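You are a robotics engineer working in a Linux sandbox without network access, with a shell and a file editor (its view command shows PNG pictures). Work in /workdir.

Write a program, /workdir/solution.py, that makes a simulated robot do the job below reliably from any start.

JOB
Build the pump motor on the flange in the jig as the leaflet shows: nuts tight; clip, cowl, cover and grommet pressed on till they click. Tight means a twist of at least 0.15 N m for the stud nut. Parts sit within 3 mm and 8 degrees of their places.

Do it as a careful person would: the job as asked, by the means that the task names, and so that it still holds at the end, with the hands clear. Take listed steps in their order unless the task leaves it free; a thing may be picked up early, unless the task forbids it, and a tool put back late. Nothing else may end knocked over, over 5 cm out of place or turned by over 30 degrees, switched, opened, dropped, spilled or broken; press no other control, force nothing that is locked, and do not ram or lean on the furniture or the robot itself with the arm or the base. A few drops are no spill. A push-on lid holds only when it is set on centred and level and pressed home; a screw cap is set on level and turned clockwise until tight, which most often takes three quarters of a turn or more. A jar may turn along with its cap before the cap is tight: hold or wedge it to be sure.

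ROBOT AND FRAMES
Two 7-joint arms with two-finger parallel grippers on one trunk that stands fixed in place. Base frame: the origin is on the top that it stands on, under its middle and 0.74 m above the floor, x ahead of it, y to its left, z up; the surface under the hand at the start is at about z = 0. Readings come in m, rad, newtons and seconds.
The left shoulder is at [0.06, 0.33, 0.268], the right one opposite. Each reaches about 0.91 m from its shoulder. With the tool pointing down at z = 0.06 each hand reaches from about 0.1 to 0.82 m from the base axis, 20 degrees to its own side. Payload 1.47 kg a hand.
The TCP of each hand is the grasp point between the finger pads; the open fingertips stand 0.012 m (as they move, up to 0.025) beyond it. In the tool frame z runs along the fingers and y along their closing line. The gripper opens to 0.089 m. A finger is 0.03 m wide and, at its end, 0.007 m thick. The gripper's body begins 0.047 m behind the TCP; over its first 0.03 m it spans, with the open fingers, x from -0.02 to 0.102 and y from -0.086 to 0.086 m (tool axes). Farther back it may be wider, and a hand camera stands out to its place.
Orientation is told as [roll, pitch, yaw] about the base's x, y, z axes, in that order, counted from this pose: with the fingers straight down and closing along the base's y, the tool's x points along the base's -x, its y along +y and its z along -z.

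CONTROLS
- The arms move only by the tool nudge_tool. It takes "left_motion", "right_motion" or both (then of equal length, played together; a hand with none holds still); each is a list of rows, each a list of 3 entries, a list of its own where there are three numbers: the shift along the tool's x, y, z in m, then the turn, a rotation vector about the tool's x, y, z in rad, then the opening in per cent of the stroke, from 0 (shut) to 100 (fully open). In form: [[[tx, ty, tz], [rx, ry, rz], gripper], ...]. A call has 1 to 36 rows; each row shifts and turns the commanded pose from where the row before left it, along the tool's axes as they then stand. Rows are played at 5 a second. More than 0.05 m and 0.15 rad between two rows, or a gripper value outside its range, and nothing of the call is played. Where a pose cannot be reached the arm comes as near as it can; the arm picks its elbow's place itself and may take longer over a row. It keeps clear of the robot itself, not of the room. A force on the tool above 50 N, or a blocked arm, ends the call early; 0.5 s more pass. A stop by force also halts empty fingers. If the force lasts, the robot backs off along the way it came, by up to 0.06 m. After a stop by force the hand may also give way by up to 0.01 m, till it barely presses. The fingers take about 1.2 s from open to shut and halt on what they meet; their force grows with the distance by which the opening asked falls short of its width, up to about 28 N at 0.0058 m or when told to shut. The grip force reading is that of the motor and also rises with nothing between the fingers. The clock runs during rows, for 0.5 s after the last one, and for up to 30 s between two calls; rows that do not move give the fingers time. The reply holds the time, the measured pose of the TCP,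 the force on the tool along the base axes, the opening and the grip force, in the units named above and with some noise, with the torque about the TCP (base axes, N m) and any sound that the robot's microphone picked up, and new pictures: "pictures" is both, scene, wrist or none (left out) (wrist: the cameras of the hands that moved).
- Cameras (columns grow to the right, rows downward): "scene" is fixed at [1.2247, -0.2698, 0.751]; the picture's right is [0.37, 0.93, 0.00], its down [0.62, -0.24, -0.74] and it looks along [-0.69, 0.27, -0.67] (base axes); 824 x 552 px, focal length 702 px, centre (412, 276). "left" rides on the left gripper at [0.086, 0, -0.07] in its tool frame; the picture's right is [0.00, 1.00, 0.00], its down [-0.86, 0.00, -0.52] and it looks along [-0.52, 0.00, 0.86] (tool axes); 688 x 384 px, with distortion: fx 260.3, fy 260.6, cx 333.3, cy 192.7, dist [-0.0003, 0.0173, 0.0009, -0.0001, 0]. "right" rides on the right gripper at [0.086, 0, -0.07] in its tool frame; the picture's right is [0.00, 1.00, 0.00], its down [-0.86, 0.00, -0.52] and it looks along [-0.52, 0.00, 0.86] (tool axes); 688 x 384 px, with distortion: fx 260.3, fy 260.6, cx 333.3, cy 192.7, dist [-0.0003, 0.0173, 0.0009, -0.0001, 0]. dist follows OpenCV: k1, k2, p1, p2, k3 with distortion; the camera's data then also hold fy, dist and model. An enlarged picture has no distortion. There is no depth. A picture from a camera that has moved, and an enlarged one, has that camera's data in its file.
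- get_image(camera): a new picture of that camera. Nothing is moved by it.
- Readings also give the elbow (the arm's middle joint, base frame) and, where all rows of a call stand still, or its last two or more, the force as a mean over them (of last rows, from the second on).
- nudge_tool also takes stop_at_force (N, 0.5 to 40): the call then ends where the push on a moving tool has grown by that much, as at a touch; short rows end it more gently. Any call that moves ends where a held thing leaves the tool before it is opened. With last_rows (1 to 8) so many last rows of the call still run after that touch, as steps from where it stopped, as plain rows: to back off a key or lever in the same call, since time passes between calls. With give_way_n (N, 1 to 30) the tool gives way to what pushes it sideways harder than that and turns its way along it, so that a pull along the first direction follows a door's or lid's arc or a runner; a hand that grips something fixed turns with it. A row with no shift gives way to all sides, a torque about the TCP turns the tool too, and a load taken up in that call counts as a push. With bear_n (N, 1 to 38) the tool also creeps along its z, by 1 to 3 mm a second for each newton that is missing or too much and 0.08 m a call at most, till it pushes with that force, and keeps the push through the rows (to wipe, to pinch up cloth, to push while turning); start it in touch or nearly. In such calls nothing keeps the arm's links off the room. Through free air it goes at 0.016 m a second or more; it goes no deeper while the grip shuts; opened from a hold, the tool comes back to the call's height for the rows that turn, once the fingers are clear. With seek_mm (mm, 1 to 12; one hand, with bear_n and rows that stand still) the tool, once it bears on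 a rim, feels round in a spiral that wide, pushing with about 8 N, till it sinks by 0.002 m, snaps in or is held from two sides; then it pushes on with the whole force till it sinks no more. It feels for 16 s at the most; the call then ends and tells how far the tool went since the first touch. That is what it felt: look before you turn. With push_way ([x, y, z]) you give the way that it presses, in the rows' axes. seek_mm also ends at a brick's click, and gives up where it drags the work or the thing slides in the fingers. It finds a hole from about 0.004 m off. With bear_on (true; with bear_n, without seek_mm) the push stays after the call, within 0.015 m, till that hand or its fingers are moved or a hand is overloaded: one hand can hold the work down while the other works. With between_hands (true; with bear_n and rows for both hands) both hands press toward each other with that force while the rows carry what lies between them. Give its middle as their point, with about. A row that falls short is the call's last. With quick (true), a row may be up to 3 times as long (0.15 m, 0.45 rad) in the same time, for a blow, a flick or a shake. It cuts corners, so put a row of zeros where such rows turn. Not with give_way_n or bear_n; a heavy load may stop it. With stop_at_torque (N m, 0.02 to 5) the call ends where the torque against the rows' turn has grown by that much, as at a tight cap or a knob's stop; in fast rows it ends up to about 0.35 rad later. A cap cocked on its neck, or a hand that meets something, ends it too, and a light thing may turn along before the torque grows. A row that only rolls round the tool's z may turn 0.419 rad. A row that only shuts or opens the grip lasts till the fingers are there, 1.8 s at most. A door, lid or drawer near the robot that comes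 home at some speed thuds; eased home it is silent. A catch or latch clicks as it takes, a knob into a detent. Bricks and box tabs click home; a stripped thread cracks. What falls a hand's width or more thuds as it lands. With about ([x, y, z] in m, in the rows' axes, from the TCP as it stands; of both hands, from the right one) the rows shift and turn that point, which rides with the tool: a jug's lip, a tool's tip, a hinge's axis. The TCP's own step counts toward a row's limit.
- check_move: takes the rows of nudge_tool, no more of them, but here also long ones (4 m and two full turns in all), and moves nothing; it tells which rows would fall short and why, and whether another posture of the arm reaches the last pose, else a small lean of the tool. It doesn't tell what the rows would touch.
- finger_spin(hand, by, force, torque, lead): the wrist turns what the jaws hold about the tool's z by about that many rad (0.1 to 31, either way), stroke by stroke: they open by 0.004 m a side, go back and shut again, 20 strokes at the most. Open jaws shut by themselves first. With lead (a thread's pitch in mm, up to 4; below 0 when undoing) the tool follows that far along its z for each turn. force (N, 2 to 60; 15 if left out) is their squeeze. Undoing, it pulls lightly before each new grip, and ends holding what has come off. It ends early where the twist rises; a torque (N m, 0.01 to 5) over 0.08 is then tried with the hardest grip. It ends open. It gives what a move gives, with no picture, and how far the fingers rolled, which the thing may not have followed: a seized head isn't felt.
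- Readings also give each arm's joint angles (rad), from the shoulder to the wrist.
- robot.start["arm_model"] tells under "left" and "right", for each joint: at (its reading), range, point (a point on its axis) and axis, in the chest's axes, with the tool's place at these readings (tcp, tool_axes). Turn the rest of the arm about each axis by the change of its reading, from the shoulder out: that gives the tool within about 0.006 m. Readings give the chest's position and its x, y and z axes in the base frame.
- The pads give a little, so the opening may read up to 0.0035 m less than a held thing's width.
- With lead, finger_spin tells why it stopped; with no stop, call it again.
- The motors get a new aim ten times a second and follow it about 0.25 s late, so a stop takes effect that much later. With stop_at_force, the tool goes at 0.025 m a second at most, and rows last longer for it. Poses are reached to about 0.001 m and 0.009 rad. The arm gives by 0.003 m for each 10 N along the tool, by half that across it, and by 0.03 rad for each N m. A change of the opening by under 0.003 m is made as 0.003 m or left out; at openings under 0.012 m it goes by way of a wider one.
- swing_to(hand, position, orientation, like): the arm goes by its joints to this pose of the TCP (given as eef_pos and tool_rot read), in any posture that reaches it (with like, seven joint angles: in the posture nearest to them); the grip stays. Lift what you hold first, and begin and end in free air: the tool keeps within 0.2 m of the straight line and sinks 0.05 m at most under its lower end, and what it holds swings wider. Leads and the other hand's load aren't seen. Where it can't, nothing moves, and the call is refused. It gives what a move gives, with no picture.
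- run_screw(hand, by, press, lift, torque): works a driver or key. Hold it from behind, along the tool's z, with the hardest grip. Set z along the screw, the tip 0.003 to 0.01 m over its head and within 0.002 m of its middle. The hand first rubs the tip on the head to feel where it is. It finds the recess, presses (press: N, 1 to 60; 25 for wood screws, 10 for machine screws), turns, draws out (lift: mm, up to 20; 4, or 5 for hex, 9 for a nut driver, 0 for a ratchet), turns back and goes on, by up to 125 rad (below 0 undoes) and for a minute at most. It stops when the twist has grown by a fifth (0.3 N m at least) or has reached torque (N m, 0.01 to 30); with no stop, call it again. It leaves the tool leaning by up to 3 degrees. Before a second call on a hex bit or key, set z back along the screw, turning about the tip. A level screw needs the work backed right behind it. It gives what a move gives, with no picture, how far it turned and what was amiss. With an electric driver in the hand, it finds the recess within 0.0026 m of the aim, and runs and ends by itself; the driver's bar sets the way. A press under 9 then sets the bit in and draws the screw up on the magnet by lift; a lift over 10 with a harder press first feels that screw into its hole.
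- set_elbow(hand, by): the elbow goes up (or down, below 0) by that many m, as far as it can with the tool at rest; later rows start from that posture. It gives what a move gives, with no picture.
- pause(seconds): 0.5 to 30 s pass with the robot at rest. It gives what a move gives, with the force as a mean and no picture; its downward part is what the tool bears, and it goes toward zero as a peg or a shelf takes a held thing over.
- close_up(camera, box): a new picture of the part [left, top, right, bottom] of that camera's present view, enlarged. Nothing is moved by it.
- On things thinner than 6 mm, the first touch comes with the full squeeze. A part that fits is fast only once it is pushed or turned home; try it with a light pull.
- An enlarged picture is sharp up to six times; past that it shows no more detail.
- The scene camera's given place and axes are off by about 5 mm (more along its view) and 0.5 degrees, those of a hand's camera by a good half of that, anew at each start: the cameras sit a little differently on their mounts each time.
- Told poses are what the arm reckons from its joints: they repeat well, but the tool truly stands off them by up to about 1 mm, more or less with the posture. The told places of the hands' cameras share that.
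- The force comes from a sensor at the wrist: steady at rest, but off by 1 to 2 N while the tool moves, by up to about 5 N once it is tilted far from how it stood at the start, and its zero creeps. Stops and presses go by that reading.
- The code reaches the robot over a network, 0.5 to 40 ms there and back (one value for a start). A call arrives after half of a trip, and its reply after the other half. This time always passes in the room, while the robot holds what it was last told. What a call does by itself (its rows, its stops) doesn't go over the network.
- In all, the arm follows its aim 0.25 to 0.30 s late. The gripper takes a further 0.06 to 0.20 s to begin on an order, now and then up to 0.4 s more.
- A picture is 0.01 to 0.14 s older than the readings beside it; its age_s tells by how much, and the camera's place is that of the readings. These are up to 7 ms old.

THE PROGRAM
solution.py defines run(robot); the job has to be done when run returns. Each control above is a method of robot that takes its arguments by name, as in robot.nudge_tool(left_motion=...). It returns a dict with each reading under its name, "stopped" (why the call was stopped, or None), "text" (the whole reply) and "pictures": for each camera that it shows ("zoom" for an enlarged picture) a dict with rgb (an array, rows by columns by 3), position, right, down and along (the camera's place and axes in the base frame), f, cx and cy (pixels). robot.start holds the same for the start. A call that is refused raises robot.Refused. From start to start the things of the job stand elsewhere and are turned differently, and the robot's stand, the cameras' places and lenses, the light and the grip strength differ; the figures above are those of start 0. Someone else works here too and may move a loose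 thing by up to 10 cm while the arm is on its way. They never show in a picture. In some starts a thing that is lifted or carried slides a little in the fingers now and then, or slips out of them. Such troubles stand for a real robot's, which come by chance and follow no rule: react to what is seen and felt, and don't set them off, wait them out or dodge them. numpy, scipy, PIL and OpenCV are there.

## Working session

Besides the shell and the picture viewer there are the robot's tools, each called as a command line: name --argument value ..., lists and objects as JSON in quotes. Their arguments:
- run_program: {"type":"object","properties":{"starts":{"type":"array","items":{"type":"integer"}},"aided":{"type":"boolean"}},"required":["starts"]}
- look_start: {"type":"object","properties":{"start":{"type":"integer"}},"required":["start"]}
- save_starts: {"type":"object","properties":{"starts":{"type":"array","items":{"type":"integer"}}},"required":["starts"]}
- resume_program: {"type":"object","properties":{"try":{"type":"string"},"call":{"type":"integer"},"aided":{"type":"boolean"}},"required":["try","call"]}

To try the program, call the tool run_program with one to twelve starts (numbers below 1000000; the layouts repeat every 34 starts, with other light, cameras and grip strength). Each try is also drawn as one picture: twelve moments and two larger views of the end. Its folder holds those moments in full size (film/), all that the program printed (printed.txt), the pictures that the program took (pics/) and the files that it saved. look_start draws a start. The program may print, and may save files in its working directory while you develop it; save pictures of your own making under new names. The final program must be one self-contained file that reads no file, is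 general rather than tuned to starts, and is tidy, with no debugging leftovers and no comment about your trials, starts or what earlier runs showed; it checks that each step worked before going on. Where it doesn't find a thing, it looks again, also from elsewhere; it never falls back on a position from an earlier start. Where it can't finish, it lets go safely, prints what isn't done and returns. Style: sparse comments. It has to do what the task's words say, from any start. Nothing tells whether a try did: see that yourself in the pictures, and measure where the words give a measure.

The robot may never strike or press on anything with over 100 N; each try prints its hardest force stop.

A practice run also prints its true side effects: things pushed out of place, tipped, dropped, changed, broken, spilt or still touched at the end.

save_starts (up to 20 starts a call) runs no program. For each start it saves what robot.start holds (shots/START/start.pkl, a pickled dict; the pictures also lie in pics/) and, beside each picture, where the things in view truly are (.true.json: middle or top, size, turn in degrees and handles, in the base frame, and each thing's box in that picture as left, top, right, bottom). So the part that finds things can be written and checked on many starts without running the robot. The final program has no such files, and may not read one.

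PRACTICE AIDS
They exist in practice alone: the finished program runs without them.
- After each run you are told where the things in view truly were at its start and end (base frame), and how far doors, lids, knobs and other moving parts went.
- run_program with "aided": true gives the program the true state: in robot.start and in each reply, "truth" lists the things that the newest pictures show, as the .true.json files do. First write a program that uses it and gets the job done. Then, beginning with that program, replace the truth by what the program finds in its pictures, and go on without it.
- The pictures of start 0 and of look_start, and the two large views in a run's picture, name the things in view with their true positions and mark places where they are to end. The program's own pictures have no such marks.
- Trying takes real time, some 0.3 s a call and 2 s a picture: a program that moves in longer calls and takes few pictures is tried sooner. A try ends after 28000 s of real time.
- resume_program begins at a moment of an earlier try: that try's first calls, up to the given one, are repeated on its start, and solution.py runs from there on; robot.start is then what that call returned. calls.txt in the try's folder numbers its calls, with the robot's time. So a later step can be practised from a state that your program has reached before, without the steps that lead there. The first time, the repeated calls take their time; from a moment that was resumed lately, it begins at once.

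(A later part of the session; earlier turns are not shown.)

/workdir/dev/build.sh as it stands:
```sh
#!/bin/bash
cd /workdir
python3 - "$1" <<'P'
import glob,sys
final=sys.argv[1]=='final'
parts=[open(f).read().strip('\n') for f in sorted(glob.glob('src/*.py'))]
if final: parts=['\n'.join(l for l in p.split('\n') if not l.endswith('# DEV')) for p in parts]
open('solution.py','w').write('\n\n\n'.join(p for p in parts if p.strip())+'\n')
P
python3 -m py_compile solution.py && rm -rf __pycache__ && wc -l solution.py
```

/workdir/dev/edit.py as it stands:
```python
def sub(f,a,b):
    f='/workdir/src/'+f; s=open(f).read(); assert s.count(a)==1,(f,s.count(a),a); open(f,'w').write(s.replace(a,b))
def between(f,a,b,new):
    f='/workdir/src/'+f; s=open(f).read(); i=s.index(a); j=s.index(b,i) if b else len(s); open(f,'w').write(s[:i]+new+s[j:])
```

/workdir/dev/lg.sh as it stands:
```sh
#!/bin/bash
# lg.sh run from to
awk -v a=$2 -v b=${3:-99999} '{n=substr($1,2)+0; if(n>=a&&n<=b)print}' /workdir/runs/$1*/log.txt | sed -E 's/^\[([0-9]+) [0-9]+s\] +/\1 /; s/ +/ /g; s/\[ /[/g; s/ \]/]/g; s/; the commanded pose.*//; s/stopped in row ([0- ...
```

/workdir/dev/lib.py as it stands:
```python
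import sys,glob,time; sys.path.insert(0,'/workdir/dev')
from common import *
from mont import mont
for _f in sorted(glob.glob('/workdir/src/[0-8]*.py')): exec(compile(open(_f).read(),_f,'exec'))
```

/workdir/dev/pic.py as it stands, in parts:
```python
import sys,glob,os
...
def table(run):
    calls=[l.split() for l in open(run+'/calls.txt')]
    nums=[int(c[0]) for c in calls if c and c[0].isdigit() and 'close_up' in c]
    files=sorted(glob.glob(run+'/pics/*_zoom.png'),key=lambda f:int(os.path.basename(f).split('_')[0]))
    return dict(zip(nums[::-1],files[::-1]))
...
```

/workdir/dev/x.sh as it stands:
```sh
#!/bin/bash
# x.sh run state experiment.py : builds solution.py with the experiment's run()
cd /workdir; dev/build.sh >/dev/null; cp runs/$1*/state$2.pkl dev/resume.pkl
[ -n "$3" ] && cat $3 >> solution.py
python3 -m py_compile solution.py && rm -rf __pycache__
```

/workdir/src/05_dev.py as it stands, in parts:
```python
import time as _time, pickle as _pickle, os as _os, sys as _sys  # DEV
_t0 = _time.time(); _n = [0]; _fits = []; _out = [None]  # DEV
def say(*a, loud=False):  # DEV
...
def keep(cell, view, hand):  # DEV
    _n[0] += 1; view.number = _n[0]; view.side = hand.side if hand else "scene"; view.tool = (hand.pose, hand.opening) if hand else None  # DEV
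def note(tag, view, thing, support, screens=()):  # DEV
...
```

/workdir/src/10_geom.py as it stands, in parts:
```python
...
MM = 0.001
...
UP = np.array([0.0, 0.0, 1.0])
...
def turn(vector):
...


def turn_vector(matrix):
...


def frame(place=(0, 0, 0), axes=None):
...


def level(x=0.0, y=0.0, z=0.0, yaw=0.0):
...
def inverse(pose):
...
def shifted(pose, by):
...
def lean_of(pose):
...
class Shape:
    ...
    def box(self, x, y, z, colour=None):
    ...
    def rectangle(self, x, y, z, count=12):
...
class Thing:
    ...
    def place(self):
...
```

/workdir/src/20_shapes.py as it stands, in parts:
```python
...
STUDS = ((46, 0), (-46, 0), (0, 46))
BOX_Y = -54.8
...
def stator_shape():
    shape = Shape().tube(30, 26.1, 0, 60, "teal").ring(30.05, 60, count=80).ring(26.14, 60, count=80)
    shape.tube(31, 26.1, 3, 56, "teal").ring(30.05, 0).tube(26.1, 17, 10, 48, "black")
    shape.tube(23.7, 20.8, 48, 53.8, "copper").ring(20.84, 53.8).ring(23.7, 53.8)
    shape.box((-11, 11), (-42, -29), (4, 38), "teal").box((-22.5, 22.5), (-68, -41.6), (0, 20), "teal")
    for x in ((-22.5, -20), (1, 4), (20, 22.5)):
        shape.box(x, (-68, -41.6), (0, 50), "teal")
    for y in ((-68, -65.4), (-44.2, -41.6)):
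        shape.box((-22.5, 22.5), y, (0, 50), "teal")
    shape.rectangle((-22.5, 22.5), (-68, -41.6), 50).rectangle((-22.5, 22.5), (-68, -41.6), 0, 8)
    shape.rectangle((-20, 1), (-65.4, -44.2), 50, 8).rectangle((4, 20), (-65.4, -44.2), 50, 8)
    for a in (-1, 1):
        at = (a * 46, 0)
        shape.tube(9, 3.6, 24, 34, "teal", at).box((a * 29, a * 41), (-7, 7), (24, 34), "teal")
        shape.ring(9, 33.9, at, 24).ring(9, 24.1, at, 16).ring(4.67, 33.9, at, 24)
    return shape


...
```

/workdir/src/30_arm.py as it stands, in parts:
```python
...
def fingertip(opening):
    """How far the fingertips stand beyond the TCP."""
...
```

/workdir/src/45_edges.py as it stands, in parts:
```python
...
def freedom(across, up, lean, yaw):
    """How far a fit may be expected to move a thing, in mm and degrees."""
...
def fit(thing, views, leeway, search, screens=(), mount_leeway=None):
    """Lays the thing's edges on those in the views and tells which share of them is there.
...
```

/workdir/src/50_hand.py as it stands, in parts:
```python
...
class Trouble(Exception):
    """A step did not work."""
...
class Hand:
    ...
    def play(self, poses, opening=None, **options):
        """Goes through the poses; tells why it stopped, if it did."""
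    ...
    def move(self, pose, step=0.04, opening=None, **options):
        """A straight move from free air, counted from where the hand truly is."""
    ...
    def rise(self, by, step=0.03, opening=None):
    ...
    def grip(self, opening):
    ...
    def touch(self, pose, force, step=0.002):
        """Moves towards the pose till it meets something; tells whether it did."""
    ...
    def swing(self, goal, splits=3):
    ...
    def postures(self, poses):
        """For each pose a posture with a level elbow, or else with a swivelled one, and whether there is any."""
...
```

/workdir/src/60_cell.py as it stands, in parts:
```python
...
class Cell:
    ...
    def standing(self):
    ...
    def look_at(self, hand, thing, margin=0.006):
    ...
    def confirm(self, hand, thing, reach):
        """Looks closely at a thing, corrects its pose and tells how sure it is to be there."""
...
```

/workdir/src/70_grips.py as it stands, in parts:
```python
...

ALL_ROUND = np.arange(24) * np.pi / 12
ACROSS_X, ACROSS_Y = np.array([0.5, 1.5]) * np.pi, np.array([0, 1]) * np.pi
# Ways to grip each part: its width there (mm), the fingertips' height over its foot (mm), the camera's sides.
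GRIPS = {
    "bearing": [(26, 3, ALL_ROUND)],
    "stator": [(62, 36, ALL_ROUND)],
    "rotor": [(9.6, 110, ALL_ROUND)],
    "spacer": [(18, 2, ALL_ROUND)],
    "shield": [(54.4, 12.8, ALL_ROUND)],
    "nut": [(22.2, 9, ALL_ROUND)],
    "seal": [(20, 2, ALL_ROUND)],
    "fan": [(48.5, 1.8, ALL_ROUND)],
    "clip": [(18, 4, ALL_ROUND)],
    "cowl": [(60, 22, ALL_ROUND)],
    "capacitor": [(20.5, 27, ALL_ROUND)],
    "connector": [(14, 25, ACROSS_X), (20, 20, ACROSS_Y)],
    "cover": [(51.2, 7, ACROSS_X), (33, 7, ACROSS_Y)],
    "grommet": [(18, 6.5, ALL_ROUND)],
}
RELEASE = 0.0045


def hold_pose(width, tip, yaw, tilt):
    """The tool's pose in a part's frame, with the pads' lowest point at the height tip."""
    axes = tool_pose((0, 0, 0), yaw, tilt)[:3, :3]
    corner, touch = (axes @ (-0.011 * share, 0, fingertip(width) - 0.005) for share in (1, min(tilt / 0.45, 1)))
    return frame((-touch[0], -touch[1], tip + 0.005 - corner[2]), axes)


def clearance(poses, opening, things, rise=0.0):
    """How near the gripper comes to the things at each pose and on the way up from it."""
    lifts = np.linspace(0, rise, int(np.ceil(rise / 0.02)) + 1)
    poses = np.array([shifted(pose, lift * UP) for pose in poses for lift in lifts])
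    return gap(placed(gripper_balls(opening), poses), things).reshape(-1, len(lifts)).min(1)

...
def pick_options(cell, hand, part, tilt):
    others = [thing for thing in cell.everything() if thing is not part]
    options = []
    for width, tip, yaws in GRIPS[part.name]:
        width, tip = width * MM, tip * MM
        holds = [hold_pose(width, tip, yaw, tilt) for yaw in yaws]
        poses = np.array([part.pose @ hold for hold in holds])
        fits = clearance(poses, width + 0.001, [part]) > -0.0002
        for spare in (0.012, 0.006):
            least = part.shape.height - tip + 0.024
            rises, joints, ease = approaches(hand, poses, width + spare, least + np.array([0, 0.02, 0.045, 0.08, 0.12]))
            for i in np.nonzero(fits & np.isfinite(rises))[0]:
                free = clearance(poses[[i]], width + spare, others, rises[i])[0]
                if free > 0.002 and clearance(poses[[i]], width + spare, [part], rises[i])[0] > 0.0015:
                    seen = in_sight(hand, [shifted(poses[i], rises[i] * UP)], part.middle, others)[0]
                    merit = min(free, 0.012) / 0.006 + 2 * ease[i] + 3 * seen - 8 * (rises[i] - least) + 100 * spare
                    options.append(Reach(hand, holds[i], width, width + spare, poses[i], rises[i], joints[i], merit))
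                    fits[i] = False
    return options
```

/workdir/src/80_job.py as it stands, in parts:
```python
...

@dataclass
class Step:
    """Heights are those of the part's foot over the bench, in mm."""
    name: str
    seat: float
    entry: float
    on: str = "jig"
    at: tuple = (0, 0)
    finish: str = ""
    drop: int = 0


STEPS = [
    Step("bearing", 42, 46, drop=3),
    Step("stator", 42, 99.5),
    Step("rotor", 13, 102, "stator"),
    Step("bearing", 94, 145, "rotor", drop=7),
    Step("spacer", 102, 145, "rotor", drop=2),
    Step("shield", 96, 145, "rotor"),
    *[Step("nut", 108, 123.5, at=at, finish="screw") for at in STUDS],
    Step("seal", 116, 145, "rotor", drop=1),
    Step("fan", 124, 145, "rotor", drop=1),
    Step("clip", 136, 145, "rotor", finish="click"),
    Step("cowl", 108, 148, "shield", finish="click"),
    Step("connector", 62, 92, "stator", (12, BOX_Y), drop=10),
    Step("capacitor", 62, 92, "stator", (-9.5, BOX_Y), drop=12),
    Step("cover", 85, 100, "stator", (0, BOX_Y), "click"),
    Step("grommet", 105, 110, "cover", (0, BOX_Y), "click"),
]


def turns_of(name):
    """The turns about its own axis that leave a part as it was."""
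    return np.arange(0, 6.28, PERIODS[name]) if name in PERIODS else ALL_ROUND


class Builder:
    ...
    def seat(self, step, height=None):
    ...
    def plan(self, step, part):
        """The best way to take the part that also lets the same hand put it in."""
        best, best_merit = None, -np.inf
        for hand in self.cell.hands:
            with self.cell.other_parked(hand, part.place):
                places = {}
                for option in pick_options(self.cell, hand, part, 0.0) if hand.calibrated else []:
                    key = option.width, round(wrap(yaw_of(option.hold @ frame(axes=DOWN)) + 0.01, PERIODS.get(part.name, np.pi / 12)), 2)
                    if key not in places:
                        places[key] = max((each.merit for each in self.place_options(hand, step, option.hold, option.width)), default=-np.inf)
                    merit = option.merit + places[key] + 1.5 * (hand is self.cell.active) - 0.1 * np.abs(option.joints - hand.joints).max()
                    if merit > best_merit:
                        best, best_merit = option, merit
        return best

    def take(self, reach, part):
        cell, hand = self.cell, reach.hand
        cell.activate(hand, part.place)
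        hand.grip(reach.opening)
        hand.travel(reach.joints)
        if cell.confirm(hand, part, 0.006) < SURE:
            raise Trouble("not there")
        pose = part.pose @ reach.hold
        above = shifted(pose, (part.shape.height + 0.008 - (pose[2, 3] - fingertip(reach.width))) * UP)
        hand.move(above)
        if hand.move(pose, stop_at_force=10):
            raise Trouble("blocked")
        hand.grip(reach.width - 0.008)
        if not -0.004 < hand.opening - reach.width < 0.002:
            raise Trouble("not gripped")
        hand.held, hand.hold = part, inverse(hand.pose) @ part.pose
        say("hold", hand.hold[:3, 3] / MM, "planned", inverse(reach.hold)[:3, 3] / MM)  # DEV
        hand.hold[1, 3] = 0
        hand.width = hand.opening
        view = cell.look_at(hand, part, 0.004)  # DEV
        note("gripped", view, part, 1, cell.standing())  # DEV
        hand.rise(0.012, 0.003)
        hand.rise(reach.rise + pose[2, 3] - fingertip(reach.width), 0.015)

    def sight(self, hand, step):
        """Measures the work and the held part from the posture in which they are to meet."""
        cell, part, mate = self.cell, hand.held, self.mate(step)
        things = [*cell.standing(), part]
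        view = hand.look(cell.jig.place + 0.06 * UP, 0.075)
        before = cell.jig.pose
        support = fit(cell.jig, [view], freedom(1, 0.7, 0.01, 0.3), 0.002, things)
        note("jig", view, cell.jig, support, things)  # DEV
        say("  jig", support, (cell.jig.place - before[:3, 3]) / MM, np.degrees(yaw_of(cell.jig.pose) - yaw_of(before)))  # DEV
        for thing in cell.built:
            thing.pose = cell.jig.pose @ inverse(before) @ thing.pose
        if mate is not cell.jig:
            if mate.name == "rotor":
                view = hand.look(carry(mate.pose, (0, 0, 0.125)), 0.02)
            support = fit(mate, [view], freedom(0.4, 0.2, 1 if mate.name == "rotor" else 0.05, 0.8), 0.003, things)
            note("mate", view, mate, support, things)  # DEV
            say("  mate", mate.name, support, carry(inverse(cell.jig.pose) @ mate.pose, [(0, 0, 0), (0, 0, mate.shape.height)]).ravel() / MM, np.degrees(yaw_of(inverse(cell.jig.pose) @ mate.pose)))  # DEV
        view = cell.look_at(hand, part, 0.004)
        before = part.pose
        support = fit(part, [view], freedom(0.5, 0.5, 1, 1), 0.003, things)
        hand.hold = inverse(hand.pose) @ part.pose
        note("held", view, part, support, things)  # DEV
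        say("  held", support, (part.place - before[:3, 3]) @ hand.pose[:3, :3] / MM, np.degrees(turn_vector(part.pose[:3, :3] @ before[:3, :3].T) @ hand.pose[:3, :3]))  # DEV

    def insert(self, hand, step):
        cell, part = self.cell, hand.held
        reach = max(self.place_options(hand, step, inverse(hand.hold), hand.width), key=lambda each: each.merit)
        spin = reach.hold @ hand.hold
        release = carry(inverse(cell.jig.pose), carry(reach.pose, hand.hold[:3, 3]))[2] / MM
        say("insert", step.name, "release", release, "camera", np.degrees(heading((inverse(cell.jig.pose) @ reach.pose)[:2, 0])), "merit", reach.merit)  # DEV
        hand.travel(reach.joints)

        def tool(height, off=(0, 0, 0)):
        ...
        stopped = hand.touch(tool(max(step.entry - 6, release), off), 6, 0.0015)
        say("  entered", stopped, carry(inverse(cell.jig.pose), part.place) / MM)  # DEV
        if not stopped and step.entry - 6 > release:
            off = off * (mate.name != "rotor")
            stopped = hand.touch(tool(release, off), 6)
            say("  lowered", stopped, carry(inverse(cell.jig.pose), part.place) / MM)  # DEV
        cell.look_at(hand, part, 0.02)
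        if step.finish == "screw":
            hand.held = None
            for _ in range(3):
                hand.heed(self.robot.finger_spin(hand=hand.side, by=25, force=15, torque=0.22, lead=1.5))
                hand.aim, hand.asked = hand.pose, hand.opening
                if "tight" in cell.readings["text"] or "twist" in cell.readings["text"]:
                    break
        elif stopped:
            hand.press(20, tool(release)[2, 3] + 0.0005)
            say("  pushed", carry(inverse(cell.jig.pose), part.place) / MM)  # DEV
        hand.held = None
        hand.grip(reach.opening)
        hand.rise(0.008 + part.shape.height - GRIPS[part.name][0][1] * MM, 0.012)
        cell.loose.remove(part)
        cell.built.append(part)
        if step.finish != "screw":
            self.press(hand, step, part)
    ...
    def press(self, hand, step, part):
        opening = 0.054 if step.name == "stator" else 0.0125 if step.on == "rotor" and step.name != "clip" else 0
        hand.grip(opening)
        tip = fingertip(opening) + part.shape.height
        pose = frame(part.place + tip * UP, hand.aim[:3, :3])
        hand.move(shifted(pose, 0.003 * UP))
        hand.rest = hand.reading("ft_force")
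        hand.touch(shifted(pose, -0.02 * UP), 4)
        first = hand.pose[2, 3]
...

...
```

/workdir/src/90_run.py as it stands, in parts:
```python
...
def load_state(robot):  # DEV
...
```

resume_program --try "014_start4" --call 109

```text
start 4: the program ran to its end; ended at 164 s after 52 calls; force stops 0; side effects: mo stator is still touched; picture: runs/015_start4/film.png
truly, at the start (base frame, m): motor bearing middle [0.271, -0.199, 0.004], turned -172.0 degrees; motor stator middle [0.219, -0.003, 0.03], turned -16.0 degrees; motor rotor middle [0.241, 0.141, 0.066], turned -146.0 degrees; motor bearing middle [0.131, 0.092, 0.004], turned 66.0 degrees; bearing spacer middle [0.162, 0.138, 0.004], turned -8.0 degrees; rear shield middle [0.466, -0.231, 0.01], turned 135.0 degrees; dust seal middle [0.475, -0.041, 0.004], turned 44.0 degrees; motor fan middle [0.536, -0.101, 0.006], turned 68.0 degrees; motor capacitor middle [0.292, -0.137, 0.019], turned -6.0 degrees; connector block middle [0.341, 0.173, 0.018], turned 87.0 degrees; stud nut middle [0.409, 0.008, 0.007], turned -32.0 degrees; stud nut middle [0.511, 0.022, 0.007], turned -118.0 degrees; stud nut middle [0.362, 0.019, 0.007], turned -130.0 degrees; fan clip middle [0.353, -0.29, 0.006], turned -121.0 degrees; motor cowl middle [0.418, -0.379, 0.023], turned 73.0 degrees; box cover middle [0.614, -0.366, 0.013], turned -56.0 degrees
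truly, at the end (base frame, m): motor bearing middle [0.389, -0.106, 0.046], turned 128.0 degrees; motor stator middle [0.22, -0.003, 0.03], turned -16.0 degrees; motor rotor middle [0.241, 0.141, 0.066], turned -146.0 degrees; motor bearing middle [0.131, 0.092, 0.004], turned 66.0 degrees; bearing spacer middle [0.162, 0.138, 0.004], turned -8.0 degrees; rear shield middle [0.466, -0.231, 0.01], turned 135.0 degrees; dust seal middle [0.475, -0.041, 0.004], turned 44.0 degrees; motor fan middle [0.536, -0.101, 0.006], turned 68.0 degrees; motor capacitor middle [0.247, -0.116, 0.019], turned 0.0 degrees; connector block middle [0.341, 0.173, 0.018], turned 87.0 degrees; stud nut middle [0.409, 0.008, 0.007], turned -32.0 degrees; stud nut middle [0.511, 0.022, 0.007], turned -118.0 degrees; stud nut middle [0.362, 0.019, 0.007], turned -130.0 degrees; fan clip middle [0.353, -0.29, 0.006], turned -121.0 degrees; motor cowl middle [0.418, -0.379, 0.023], turned 73.0 degrees; box cover middle [0.614, -0.366, 0.013], turned -56.0 degrees
[113 38s] held -120 36 0.57 [-0.56  1.32 -0.22] 1.87 [0.02, -0.03, 0.01]
[115 41s] held -120 36 0.59 [-0.54  1.32 -0.21] 1.88 [0.04, -0.03, 0.01]
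[127 53s] held -120 36 0.59 [ 1.13  2.71 -0.25] 4.32 [0.05, -0.03, 0.0]
[129 55s] held -120 36 0.61 [ 1.08  2.05 -0.08] 3.47 [0.01, -0.07, 0.01]
[146 73s] held -90 36 0.31 [ 0.64  1.42 -0.61] 0.57 [0.04, -0.01, 0.01]
[148 75s] held -90 36 0.31 [ 1.12 -3.84 -4.96] 1.15 [0.07, 0.01, 0.01]
```

```bash
cd /workdir && dev/lg.sh 015 104 160 | cut -c1-150; python3 dev/ov.py 015 held
```

```text
104 l t 92.4 p [224.7 15.7 102.1] err [0. -0.3 1.1] F [0.1 0.3 0.1] w 73.9/0N T [-0.05 0. 0.]
105 confirm stator [0.45 0.45] [224.58 15.27 0.29] moved [0.98 -1.45 0.26]
106 l t 93.4 p [224.3 15.1 116.7] err [-0.28 -0.17 0.05] F [0.3 0.5 -0.3] w 73.9/0N T [-0.07 0.05 0.01]
107 l t 94.1 p [224.8 15.3 96.5] err [0.22 0.03 -0.16] F [0.1 0.2 -0.1] w 73.9/0N T [-0.05 0. 0.]
108 l t 96.7 p [224.2 15.6 56.8] err [-0.38 0.33 0.14] F [0. 0.4 0.1] w 73.9/0N T [-0.05 0. 0.01]
109 l t 98.4 p [224. 16. 56.6] err [-0.58 0.73 -0.06] F [-0.6 2.2 2.3] w 60.0/27N T [-0.14 -0.1 0.08]
110 l t 99.9 p [224.8 14.8 68.3] err [0.22 -0.47 -0.36] F [0. 0.3 -6.7] w 60.0/27N T [0.06 -0.05 0.01]
111 l t 101.0 p [224.5 15.2 88.8] err [-0.08 -0.07 0.14] F [0. 0.5 -6.6] w 60.0/28N T [0.04 -0.04 0.01]
112 l t 103.6 p [224.2 15.5 88.7] err [-0.38 0.23 0.04] F [0.1 0.7 -6.6] w 60.0/27N T [0.02 -0.03 0.01]
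113 held -120 36 0.57 [-0.56 1.32 -0.22] 1.87 [0.02, -0.03, 0.01]
114 l t 106.2 p [224.2 15.5 88.7] err [-0.38 0.23 0.04] F [0. 0.6 -6.6] w 60.0/27N T [0.04 -0.03 0.01]
115 held -120 36 0.59 [-0.54 1.32 -0.21] 1.88 [0.04, -0.03, 0.01]
116 l t 109.0 p [224.6 15.5 56.9] err [0.02 0.23 0.24] F [0. 0.5 -6.5] w 60.0/28N T [0.04 -0.03 0.01]
117 l t 110.2 p [224.9 15.1 56.8] err [0.32 -0.17 0.14] F [-0.1 0.3 0.] w 74.5/0N T [-0.04 -0.02 0.02]
118 l t 111.1 p [224.4 15.5 102.4] err [-0.18 0.23 0.74] F [0.2 0.3 -0.2] w 74.5/0N T [-0.04 0.02 0.01]
119 confirm stator [0.46 0.47] [224.66 14.7 0.31] moved [0.09 -0.57 0.02]
120 l t 112.1 p [224.3 14.9 116.6] err [-0.36 0.2 -0.08] F [-0.2 0.3 0.1] w 74.5/0N T [-0.04 -0.03 0.]
121 l t 112.8 p [224.6 15.2 96.6] err [-0.06 0.5 -0.08] F [0. 0.3 0.1] w 74.5/0N T [-0.05 0. 0.02]
122 l t 115.4 p [224.6 14.5 56.3] err [-0.06 -0.2 -0.38] F [0.1 0.4 0.] w 74.5/0N T [-0.06 0.01 0.02]
123 l t 117.2 p [224. 15.3 56.5] err [-0.66 0.6 -0.18] F [-2.6 1.8 1.3] w 60.0/27N T [-0.15 0.03 -0.04]
124 l t 118.8 p [224.1 14.5 68.4] err [-0.56 -0.2 -0.28] F [0.2 0.5 -6.4] w 60.0/28N T [0.03 -0.01 0.01]
125 l t 119.9 p [225. 15.4 89.1] err [0.34 0.7 0.42] F [0. 0.3 -6.7] w 60.0/27N T [0.05 -0.03 0.01]
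126 l t 122.5 p [225. 15.3 88.9] err [0.34 0.6 0.22] F [0. 0.3 -6.9] w 60.0/27N T [0.05 -0.03 0.]
127 held -120 36 0.59 [1.13 2.71 -0.25] 4.32 [0.05, -0.03, 0.0]
128 l t 125.1 p [225. 15.3 88.9] err [0.34 0.6 0.22] F [-0.2 0.6 -6.7] w 60.0/27N T [0.01 -0.07 0.01]
129 held -120 36 0.61 [1.08 2.05 -0.08] 3.47 [0.01, -0.07, 0.01]
130 l t 127.9 p [224.7 14.3 58.1] err [0.04 -0.4 1.42] F [1.7 1. -3.7] w 60.0/28N T [-0.04 0.01 0.06]
131 l t 129.0 p [224.6 14.3 56.9] err [-0.06 -0.4 0.22] F [-0.2 0.3 0.1] w 74.5/0N T [-0.04 -0.03 0.01]
132 l t 130.0 p [224.3 15. 102.3] err [-0.36 0.3 0.62] F [0.1 0.4 -0.1] w 74.5/0N T [-0.05 0. 0.]
133 confirm stator [0.46 0.46] [225.42 14.43 0.22] moved [0.76 -0.27 -0.09]
134 l t 132.8 p [225.1 14.6 104.3] err [-0.31 0.17 -0.29] F [-0.1 0.4 0.] w 74.5/0N T [-0.05 -0.02 0.01]
135 l t 133.5 p [225.8 14.9 84.2] err [0.38 0.47 -0.39] F [0.1 0.5 -0.2] w 74.5/0N T [-0.07 0.03 0.01]
136 l t 135.6 p [224.2 13.5 64.6] err [-1.22 -0.93 20.01] F [0.5 0. 1.4] w 74.8/0N T [-0.04 0.02 0.02] TOUCH8
137 l t 136.5 p [224.8 14.4 109.2] err [0.6 0.9 -0.4] F [0.2 0.5 -0.2] w 74.5/0N T [-0.06 0.02 0.01]
138 confirm stator [0.47 0.47] [225.52 15.24 0.27] moved [0.09 0.81 0.05]
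139 l t 139.9 p [225.3 15. 116.5] err [-0.21 -0.24 -0.14] F [0.1 0.6 0.] w 74.5/0N T [-0.09 0.02 0.01]
140 l t 140.6 p [225.3 15. 96.5] err [-0.22 -0.24 -0.14] F [-0.1 0.5 0.2] w 74.5/0N T [-0.08 -0.02 0.02]
141 l t 143.3 p [225.5 15.1 56.8] err [-0.02 -0.14 0.16] F [-0.1 0.5 0.1] w 74.5/0N T [-0.08 -0.02 0.01]
142 l t 145.2 p [225.6 15.1 56.9] err [0.08 -0.14 0.26] F [1.2 -0.7 0.2] w 60.0/27N T [-0.05 0. 0.08]
143 l t 146.7 p [225.4 15.6 68.9] err [-0.12 0.36 0.26] F [-0.5 1. -4.5] w 60.0/28N T [-0.06 0.04 -0.04]
144 l t 147.8 p [225.1 15.6 89.2] err [-0.42 0.36 0.56] F [0.1 0.3 -6.5] w 60.0/28N T [0.06 -0.02 0.01]
145 l t 150.4 p [225.2 15.6 88.9] err [-0.32 0.36 0.26] F [0.1 0.5 -6.5] w 60.0/28N T [0.04 -0.01 0.01]
146 held -90 36 0.31 [0.64 1.42 -0.61] 0.57 [0.04, -0.01, 0.01]
147 l t 153.0 p [225.2 15.6 88.9] err [-0.32 0.36 0.26] F [0.2 0.2 -6.5] w 60.0/28N T [0.07 0.01 0.01]
148 held -90 36 0.31 [1.12 -3.84 -4.96] 1.15 [0.07, 0.01, 0.01]
149 l t 155.8 p [226. 15.7 58.2] err [0.48 0.46 1.56] F [0.8 1.6 -4.] w 60.0/28N T [-0.02 0.02 0.02]
150 l t 156.9 p [225.5 14.9 57.1] err [-0.02 -0.34 0.46] F [-0.2 0.5 0.2] w 73.7/0N T [-0.07 -0.04 0.01]
151 l t 157.9 p [225.2 15.3 103.3] err [-0.32 0.06 1.66] F [0. 0.3 0.3] w 73.7/0N T [-0.05 0. 0.01]
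152 confirm stator [0.35 0.35] [226.23 15.09 0.33] moved [0.71 -0.15 0.05]
153 l t 160.5 p [226. 15.2 116.8] err [-0.22 0.11 0.1] F [0.1 0.1 -0.2] w 73.7/0N T [-0.02 0.01 0.01]
154 l t 161.3 p [226. 15.6 97.2] err [-0.22 0.51 0.5] F [0.1 0.5 0.2] w 73.7/0N T [-0.07 0.02 0.]
155 l t 164.1 p [226.3 14.1 64.9] err [0.08 -0.99 8.2] F [-1.2 0.9 3.1] w 73.9/1N T [-0.14 0.01 -0.06] TOUCH11Traceback (most recent call last):
  File "/workdir/dev/ov.py", line 26, in <module>
    ns=notes(sys.argv[1]); out=[]
  File "/workdir/dev/ov.py", line 7, in notes
    for n in ns: n['file']=t[n['number']][:-4]; n['run']=r
                           ~^^^^^^^^^^^^^
KeyError: 105
```

```bash
cd /workdir && python3 - <<'E'
import sys; sys.path.insert(0,'dev')
from edit import sub
sub('05_dev.py','_fits = []; _out','_fits = []; _pics = []; _out')
sub('05_dev.py','_n[0] += 1; view.number = _n[0];','_n[0] += 1; _pics.append(_n[0]); _pickle.dump(_pics, open("pics.pkl", "wb")); view.number = _n[0];')
s=open('dev/pic.py').read()
s=s.replace("    files=sorted","    if os.path.exists(run+'/pics.pkl'): nums=__import__('pickle').load(open(run+'/pics.pkl','rb'))\n    files=sorted")
open('dev/pic.py','w').write(s)
E
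cat > /tmp/e.py <<'E'
def run(robot):
    cell, first = load_state(robot)
    h = cell.hands[0]; h.aim = h.pose; h.asked = 0.074
    part = next(p for p in cell.loose if p.name == "stator")
    for yaw, tip, y, w, spare in ((90, 12, -52, 45, 10), (-90, 12, -44, 45, 10), (-130, 14, 0, 62, 5), (-150, 49.5, 0, 62, 10), (180, 49.5, 0, 62, 10)):
        h.rise(0.11 - h.pose[2,3])
        cell.confirm(h, part, 0.01)
        pose = part.pose @ level(0, y*MM) @ hold_pose(w*MM, tip*MM, np.radians(yaw), 0)
        j, good = h.postures([shifted(pose, (0.105 - pose[2,3])*UP)])
        h.swing(j[0])
        h.grip((w+spare)*MM)
        cell.confirm(h, part, 0.003)
        pose = part.pose @ level(0, y*MM) @ hold_pose(w*MM, tip*MM, np.radians(yaw), 0)
        h.move(shifted(pose, (0.09 - pose[2,3])*UP))
        if h.move(pose, 0.004, stop_at_force=8): continue
        h.grip(0)
        hold = inverse(h.pose) @ part.pose
        note("gripped", cell.look_at(h, part), part, 0)
        h.rise(0.012, 0.003)
        h.rise(0.03, 0.01)
        t = Thing("stator", h.pose @ hold); now = hold
        for k in range(2):
            if k: h.play([shifted(h.aim, (0,0,.04)), h.aim, shifted(h.aim, (0,0,.04)), h.aim, h.aim, h.aim])
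            t = Thing("stator", h.pose @ now)
            v = cell.look_at(h, t)
            s = fit(t, [v], freedom(3, 3, 8, 1), 0.005); s = fit(t, [v], freedom(3, 3, 8, 1), 0.002)
            now = inverse(h.pose) @ t.pose
            note("held", v, t, s)
            say("held", yaw, tip, y, s, (t.place - (h.pose @ hold)[:3,3]) / MM, np.degrees(lean_of(t.pose)), h.opening/MM, loud=True)
        h.touch(pose, 10, 0.003)
        h.grip((w+spare)*MM)
E
dev/x.sh 014 01 /tmp/e.py
```

```text
(no output)
```

resume_program --try "014_start4" --call 109

```text
start 4: the program ran to its end; ended at 187 s after 80 calls; force stops 0; side effects: none; picture: runs/016_start4/film.png
truly, at the start (base frame, m): motor bearing middle [0.271, -0.199, 0.004], turned -172.0 degrees; motor stator middle [0.219, -0.003, 0.03], turned -16.0 degrees; motor rotor middle [0.241, 0.141, 0.066], turned -146.0 degrees; motor bearing middle [0.131, 0.092, 0.004], turned 66.0 degrees; bearing spacer middle [0.162, 0.138, 0.004], turned -8.0 degrees; rear shield middle [0.466, -0.231, 0.01], turned 135.0 degrees; dust seal middle [0.475, -0.041, 0.004], turned 44.0 degrees; motor fan middle [0.536, -0.101, 0.006], turned 68.0 degrees; motor capacitor middle [0.292, -0.137, 0.019], turned -6.0 degrees; connector block middle [0.341, 0.173, 0.018], turned 87.0 degrees; stud nut middle [0.409, 0.008, 0.007], turned -32.0 degrees; stud nut middle [0.511, 0.022, 0.007], turned -118.0 degrees; stud nut middle [0.362, 0.019, 0.007], turned -130.0 degrees; fan clip middle [0.353, -0.29, 0.006], turned -121.0 degrees; motor cowl middle [0.418, -0.379, 0.023], turned 73.0 degrees; box cover middle [0.614, -0.366, 0.013], turned -56.0 degrees
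truly, at the end (base frame, m): motor bearing middle [0.389, -0.106, 0.046], turned 128.0 degrees; motor stator middle [0.219, -0.004, 0.03], turned -16.0 degrees; motor rotor middle [0.241, 0.141, 0.066], turned -146.0 degrees; motor bearing middle [0.131, 0.092, 0.004], turned 66.0 degrees; bearing spacer middle [0.162, 0.138, 0.004], turned -8.0 degrees; rear shield middle [0.466, -0.231, 0.01], turned 135.0 degrees; dust seal middle [0.475, -0.041, 0.004], turned 44.0 degrees; motor fan middle [0.536, -0.101, 0.006], turned 68.0 degrees; motor capacitor middle [0.247, -0.116, 0.019], turned 0.0 degrees; connector block middle [0.341, 0.173, 0.018], turned 87.0 degrees; stud nut middle [0.409, 0.008, 0.007], turned -32.0 degrees; stud nut middle [0.511, 0.022, 0.007], turned -118.0 degrees; stud nut middle [0.362, 0.019, 0.007], turned -130.0 degrees; fan clip middle [0.353, -0.29, 0.006], turned -121.0 degrees; motor cowl middle [0.418, -0.379, 0.023], turned 73.0 degrees; box cover middle [0.614, -0.366, 0.013], turned -56.0 degrees
[115 12s] held 90 12 -52 0.59 [0.42 0.23 0.2 ] 0.81 45.5
[117 15s] held 90 12 -52 0.62 [0.42 0.13 0.13] 0.6 45.5
[131 29s] held -90 12 -44 0.63 [ 0.82  1.93 -2.68] 0.52 45.5
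[133 31s] held -90 12 -44 0.64 [ 1.09  1.7  -3.63] 0.36 45.5
[147 45s] held -130 14 0 0.44 [-3.41 -0.1  -2.51] 0.71 59.7
[149 47s] held -130 14 0 0.45 [-3.04 -0.31 -2.58] 0.56 59.7
[163 59s] held -150 49.5 0 0.55 [-0.03  0.85 -0.4 ] 0.23 59.7
[165 61s] held -150 49.5 0 0.58 [ 1.69  0.86 -0.63] 2.28 59.7
[179 73s] held 180 49.5 0 0.6 [1.09 0.7  0.04] 1.81 60.0
[181 75s] held 180 49.5 0 0.58 [0.93 0.71 0.01] 1.72 60.0
```

```bash
cd /workdir && python3 dev/ov.py 016 gripped 117 133 149 165 181; dev/lg.sh 016 108 150 | grep -v confirm | cut -c1-130
```

```text
109 l t 99.4 p [210.6 -33.6 89.6] err [0.66 0.24 -0.4] F [0. 0.2 -0.5] w 54.8/0N T [-0.04 0. 0.01]
110 l t 102.7 p [209.7 -33.5 34.7] err [-0.24 0.34 -0.78] F [0. 0.5 0.3] w 54.8/0N T [-0.07 -0.02 0.02]
111 l t 104.6 p [210.3 -33.6 35.3] err [0.36 0.24 -0.18] F [-0.1 0.5 0.5] w 45.5/28N T [-0.14 0.12 -0.06]
113 l t 106.2 p [209.8 -34.2 47.4] err [-0.14 -0.36 -0.08] F [-0.3 0.4 -6.7] w 45.5/27N T [-0.26 0.02 0.01]
114 l t 107.3 p [209.5 -33.8 77.3] err [-0.44 0.04 -0.18] F [-0.1 0.1 -6.8] w 45.5/27N T [-0.23 0.04 0.01]
115 held 90 12 -52 0.59 [0.42 0.23 0.2] 0.81 45.5
116 l t 109.1 p [209.3 -33.6 77.4] err [-0.64 0.24 -0.08] F [0.2 0.5 -6.5] w 45.5/28N T [-0.28 0.08 0.01]
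117 held 90 12 -52 0.62 [0.42 0.13 0.13] 0.6 45.5
118 l t 112.5 p [210. -33.9 35.6] err [0.06 -0.06 0.12] F [0.1 0.4 -6.] w 45.5/28N T [-0.25 0.07 0.01]
119 l t 113.5 p [210.1 -34.1 35.8] err [0.16 -0.26 0.32] F [0. 0.5 0.] w 55.1/0N T [-0.08 -0.01 0.02]
120 l t 114.6 p [209.5 -33.6 109.] err [-0.44 0.24 -0.68] F [0. 0.2 -0.1] w 55.1/0N T [-0.04 0. 0.01]
122 l t 119.0 p [212. -27.4 105.5] err [0.04 -0.52 0.5] F [-0.1 0.4 0.] w 55.1/0N T [-0.05 -0.01 -0.01]
123 l t 119.7 p [212. -27.5 105.4] err [0.04 -0.62 0.4] F [0. 0.3 -0.2] w 55.1/0N T [-0.04 0.01 0.]
125 l t 120.6 p [212.6 -26.6 89.3] err [0.06 0.76 -0.7] F [-0.2 0.5 0.] w 55.1/0N T [-0.06 -0.04 0.01]
126 l t 124.0 p [212. -28.2 36.3] err [-0.54 -0.84 0.75] F [0. 0.2 -0.1] w 55.1/0N T [-0.03 -0.01 0.01]
127 l t 125.8 p [211.8 -27.9 36.1] err [-0.74 -0.54 0.55] F [-0.3 -0.5 0.1] w 45.5/28N T [0.1 -0.16 0.01]
129 l t 127.4 p [212.4 -27.9 47.9] err [-0.14 -0.54 0.35] F [-0.1 0.3 -6.6] w 45.5/27N T [-0.22 0.03 0.]
130 l t 128.5 p [211.9 -28.6 78.1] err [-0.64 -1.24 0.55] F [-0.1 0.3 -6.6] w 45.5/28N T [-0.22 0.03 0.01]
131 held -90 12 -44 0.63 [0.82 1.93 -2.68] 0.52 45.5
132 l t 130.3 p [212. -27.6 78.5] err [-0.54 -0.24 0.95] F [0. 0.2 -6.4] w 45.5/28N T [-0.19 0.04 0.]
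133 held -90 12 -44 0.64 [1.09 1.7 -3.63] 0.36 45.5
134 l t 133.7 p [211.9 -28.3 37.2] err [-0.64 -0.94 1.65] F [-0.5 0.5 -4.7] w 45.5/27N T [-0.11 0.05 0.04]
135 l t 134.8 p [211.9 -28.4 36.] err [-0.64 -1.04 0.45] F [-0.1 0.5 -0.1] w 55.1/0N T [-0.06 -0.02 0.]
136 l t 136.0 p [211.5 -27.5 110.7] err [-1.04 -0.14 1.15] F [0.3 0.3 -0.3] w 55.1/0N T [-0.04 0.04 0.]
138 l t 137.7 p [224. 14.7 104.7] err [-0.36 0.19 -0.3] F [0.1 0.3 0.1] w 55.1/0N T [-0.05 0.02 0.02]
139 l t 138.9 p [224. 14.6 104.7] err [-0.36 0.09 -0.3] F [0. 0.2 0.] w 67.3/0N T [-0.03 0. 0.02]
141 l t 139.7 p [224.1 14.5 90.1] err [0.13 -0.17 0.1] F [-0.1 0.6 0.1] w 67.3/0N T [-0.09 -0.02 0.01]
142 l t 143.1 p [224.1 14.7 33.9] err [0.13 0.03 -0.8] F [0. 0.4 0.2] w 67.3/0N T [-0.06 -0.01 0.01]
143 l t 144.8 p [223.6 15.7 33.9] err [-0.37 1.03 -0.8] F [-0.7 1.9 0.7] w 59.7/28N T [-0.26 -0.11 0.04]
145 l t 146.3 p [223.8 14.9 44.6] err [-0.17 0.23 -2.1] F [-0.3 0.9 -6.6] w 59.7/27N T [0.05 -0.04 -0.03]
146 l t 147.5 p [223.9 15.6 75.9] err [-0.07 0.93 -0.8] F [-0.1 0.6 -6.6] w 59.7/28N T [0.03 -0.05 0.01]
147 held -130 14 0 0.44 [-3.41 -0.1 -2.51] 0.71 59.7
148 l t 149.3 p [224. 15.6 75.7] err [0.03 0.93 -1.] F [-0.2 0.5 -6.4] w 59.7/28N T [0.05 -0.07 0.01]
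149 held -130 14 0 0.45 [-3.04 -0.31 -2.58] 0.56 59.7
150 l t 152.7 p [224.2 15.3 34.7] err [0.23 0.63 0.] F [0.9 1.2 -3.8] w 59.7/28N T [-0.07 0.02 0.03]
```

View /workdir/pics/m.png

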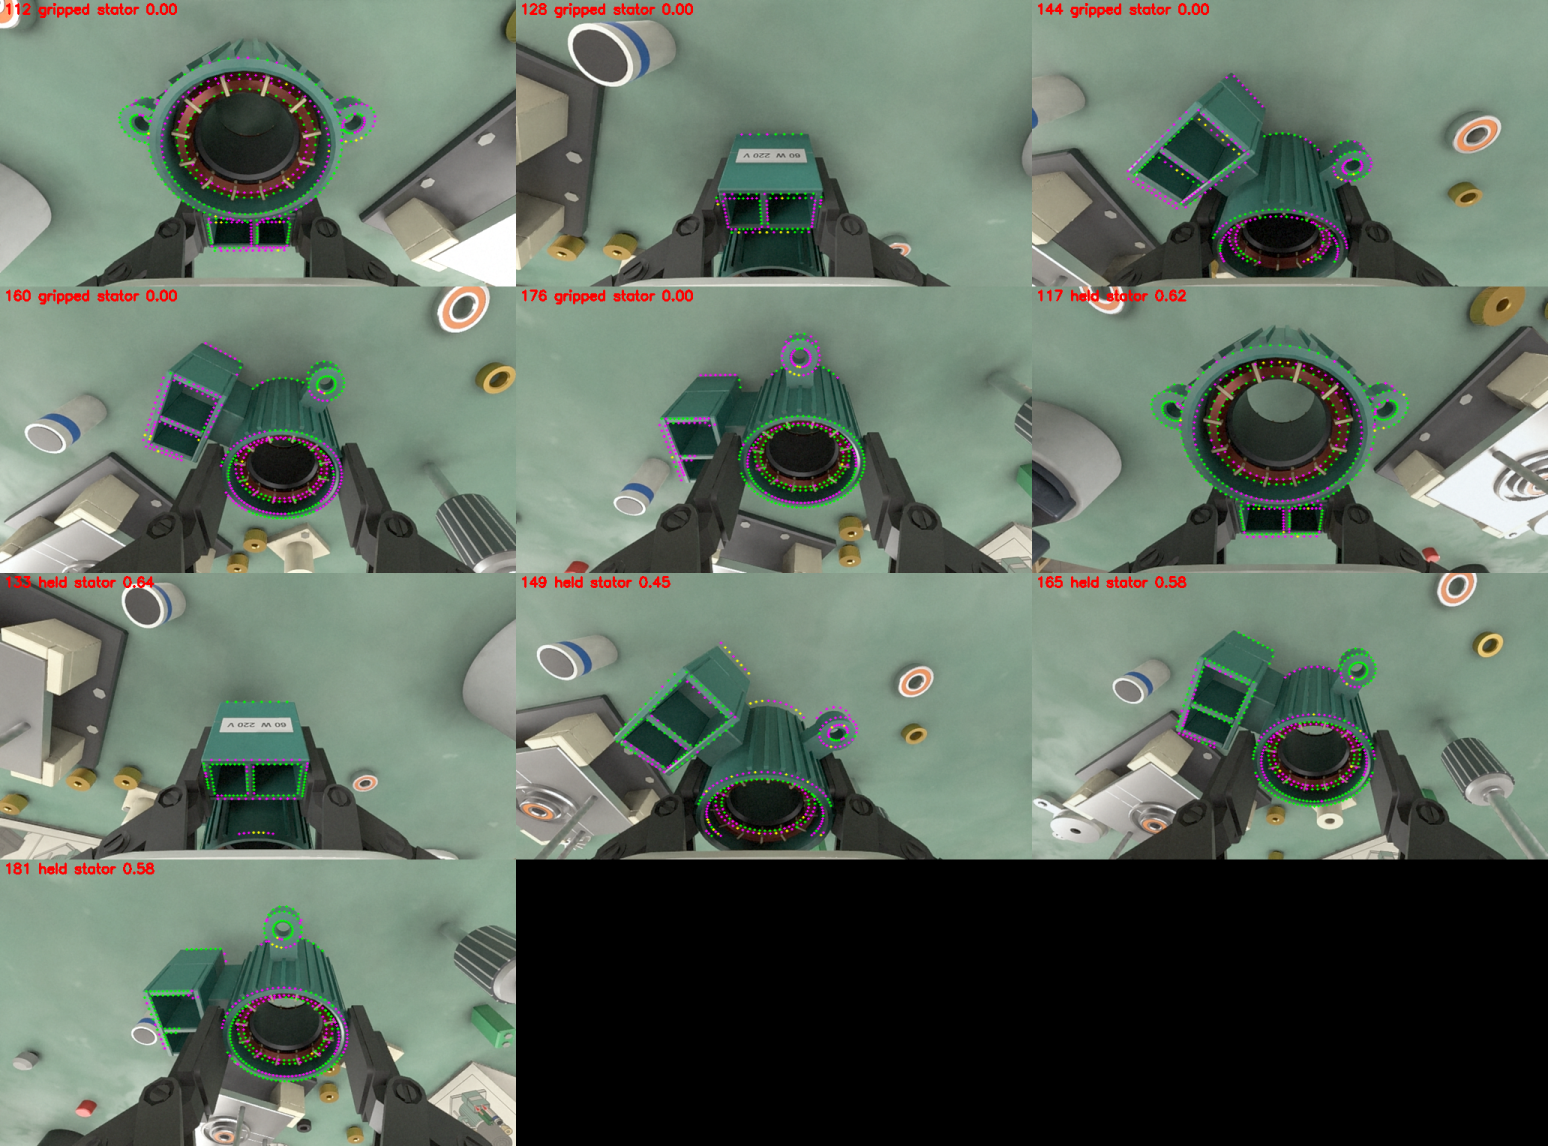

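```bash
cd /workdir && python3 - <<'E'
import sys; sys.path.insert(0,'dev')
from edit import sub, between
between('70_grips.py','ALL_ROUND =','def hold_pose','''ALL_ROUND = np.arange(24) * np.pi / 12
ACROSS_X, ACROSS_Y = np.array([0.5, 1.5]) * np.pi, np.array([0, 1]) * np.pi
RELEASE = 0.0045


@dataclass
class Grip:
    """The part's width there, the fingertips' height over its foot and their place along its y, in mm."""
    width: float
    tip: float
    sides: tuple = tuple(ALL_ROUND)
    y: float = 0
    merit: float = 0


GRIPS = {
    "bearing": [Grip(26, 3)],
    "stator": [Grip(45, 14, [np.pi / 2], -52, 6), Grip(45, 16, [-np.pi / 2], -50), Grip(62, 16, np.radians([50, 130, -50, -130]))],
    "rotor": [Grip(9.6, 104)],
    "spacer": [Grip(18, 2)],
    "shield": [Grip(54.4, 12.8)],
    "nut": [Grip(22.2, 9)],
    "seal": [Grip(20, 2)],
    "fan": [Grip(48.5, 1.8)],
    "clip": [Grip(18, 3)],
    "cowl": [Grip(60, 20)],
    "capacitor": [Grip(20.5, 24)],
    "connector": [Grip(14, 22, ACROSS_X), Grip(20, 20, ACROSS_Y)],
    "cover": [Grip(51.2, 5, ACROSS_X), Grip(33, 5, ACROSS_Y)],
    "grommet": [Grip(18, 6.5)],
}


''')
between('70_grips.py','    for width, tip, yaws in GRIPS','        poses = np.array([part.pose','''    for grip in GRIPS[part.name]:
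        width, tip = grip.width * MM, grip.tip * MM
        holds = [level(y=grip.y * MM) @ hold_pose(width, tip, side, tilt) for side in grip.sides]
''')
sub('70_grips.py','+ 100 * spare','+ 100 * spare + grip.merit')
sub('20_shapes.py','shape.box(x, (-68, -41.6), (0, 50), "teal")','shape.box(x, (-68, -41.6), (0, 48), "teal")')
sub('20_shapes.py','shape.box((-22.5, 22.5), y, (0, 50), "teal")','shape.box((-22.5, 22.5), y, (0, 48), "teal")')
sub('20_shapes.py','(-68, -41.6), 50)','(-68, -41.6), 48)')
sub('20_shapes.py','(-65.4, -44.2), 50, 8).rectangle((4, 20), (-65.4, -44.2), 50, 8)','(-65.4, -44.2), 48, 8).rectangle((4, 20), (-65.4, -44.2), 48, 8)')
between('80_job.py','@dataclass','def turns_of','''@dataclass
class Step:
    """Heights are those of the part's foot over the bench, in mm."""
    name: str
    seat: float
    entry: float
    on: str = "jig"
    at: tuple = (0, 0)
    finish: str = ""
    drop: int = 0
    span: float = 0
    push: float = 15


STEPS = [
    Step("bearing", 42, 46, drop=3),
    Step("stator", 42, 99.5, span=55, push=0),
    Step("rotor", 13, 102, "stator"),
    Step("bearing", 94, 145, "rotor", drop=7, span=12.5),
    Step("spacer", 102, 145, "rotor", drop=2, span=12.5),
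    Step("shield", 96, 145, "rotor", span=20),
    *[Step("nut", 108, 123.5, at=at, finish="screw") for at in STUDS],
    Step("seal", 116, 145, "rotor", drop=1, span=12.5),
    Step("fan", 124, 145, "rotor", drop=1, span=12.5),
    Step("clip", 136, 145, "rotor", finish="click"),
    Step("cowl", 108, 148, "shield", finish="click"),
    Step("connector", 62, 90, "stator", (12, BOX_Y), drop=14),
    Step("capacitor", 62, 90, "stator", (-9.5, BOX_Y), drop=14),
    Step("cover", 85, 100, "stator", (0, BOX_Y), "click"),
    Step("grommet", 105, 110, "cover", (0, BOX_Y), "click"),
]


''')
sub('80_job.py','key = option.width, round(','key = option.width, round(option.hold[2, 3], 4), round(')
between('80_job.py','        hand.grip(reach.width - 0.008)','    def sight(','''        hand.grip(0)
        if not -0.004 < hand.opening - reach.width < 0.002:
            raise Trouble("not gripped")
        hand.held, hand.hold, hand.width = part, inverse(hand.pose) @ part.pose, hand.opening
        say("hold", hand.hold[:3, 3] / MM, "planned", inverse(reach.hold)[:3, 3] / MM)  # DEV
        self.regard(hand, "gripped", freedom(1, 0.1, 0.01, 2))
        hand.rise(0.012, 0.003)
        hand.rise(0.01)
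        self.regard(hand, "lifted", freedom(1, 1, 1.5, 1))
        hand.rise(reach.rise - 0.01 + pose[2, 3] - fingertip(reach.width), 0.015)

    def regard(self, hand, tag, leeway):
        """Measures how the part sits in the hand."""
        part = hand.held
        view = self.cell.look_at(hand, part, 0.008)
        before = part.pose
        trials = [Thing(part.name, shifted(part.pose, -slide * MM * UP)) for slide in ((0, 3, 6, 9, 12) if tag != "gripped" else (0,))]
        scores = [fit(trial, [view], leeway, 0.003, self.cell.standing()) for trial in trials]
        best = int(np.argmax(np.array(scores) - 0.01 * np.arange(len(scores))))
        part.pose = trials[best].pose
        hand.hold = inverse(hand.pose) @ part.pose
        note(tag, view, part, scores[best], self.cell.standing())  # DEV
        say("  " + tag, part.name, np.round(scores, 2), (part.place - before[:3, 3]) @ hand.pose[:3, :3] / MM, np.degrees(turn_vector(part.pose[:3, :3] @ before[:3, :3].T) @ hand.pose[:3, :3]))  # DEV
        if scores[best] < 0.35:
            raise Trouble("hold unknown")

''')
between('80_job.py','''        view = cell.look_at(hand, part, 0.004)
        before''','    def insert(','''        self.regard(hand, "held", freedom(1, 1, 1, 1))

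''')
sub('80_job.py','''        elif stopped:
            hand.press(20,''','''        elif stopped and step.push:
            hand.press(step.push,''')
sub('80_job.py','''        hand.held = None
        hand.grip(reach.opening)
        hand.rise(0.008 + part.shape.height - GRIPS[part.name][0][1] * MM, 0.012)''','''        if part.place[2] - self.seat(step)[2, 3] > 0.016:
            raise Trouble("it does not go in")
        hand.held = None
        hand.grip(reach.opening)
        hand.rise(0.006 + part.place[2] + part.shape.height - hand.pose[2, 3] + fingertip(0), 0.012)''')
sub('80_job.py','''        opening = 0.054 if step.name == "stator" else 0.0125 if step.on == "rotor" and step.name != "clip" else 0
''','''        opening = step.span * MM
''')
sub('80_job.py','''        pose = frame(part.place + tip * UP, hand.aim[:3, :3])
''','''        pose = frame(part.place + tip * UP, hand.aim[:3, :3])
        if step.name == "stator":
            pose = frame(pose[:3, 3], pose[:3, :3] @ turn((0, 0, 0.6)))
''')
E
dev/x.sh 014 01; grep STATE runs/014*/log.txt
```

```text
[69 25s] STATE 0 call 69
[103 56s] STATE 1 call 103
[142 92s] STATE 2 call 142
[174 120s] STATE 3 call 174
```

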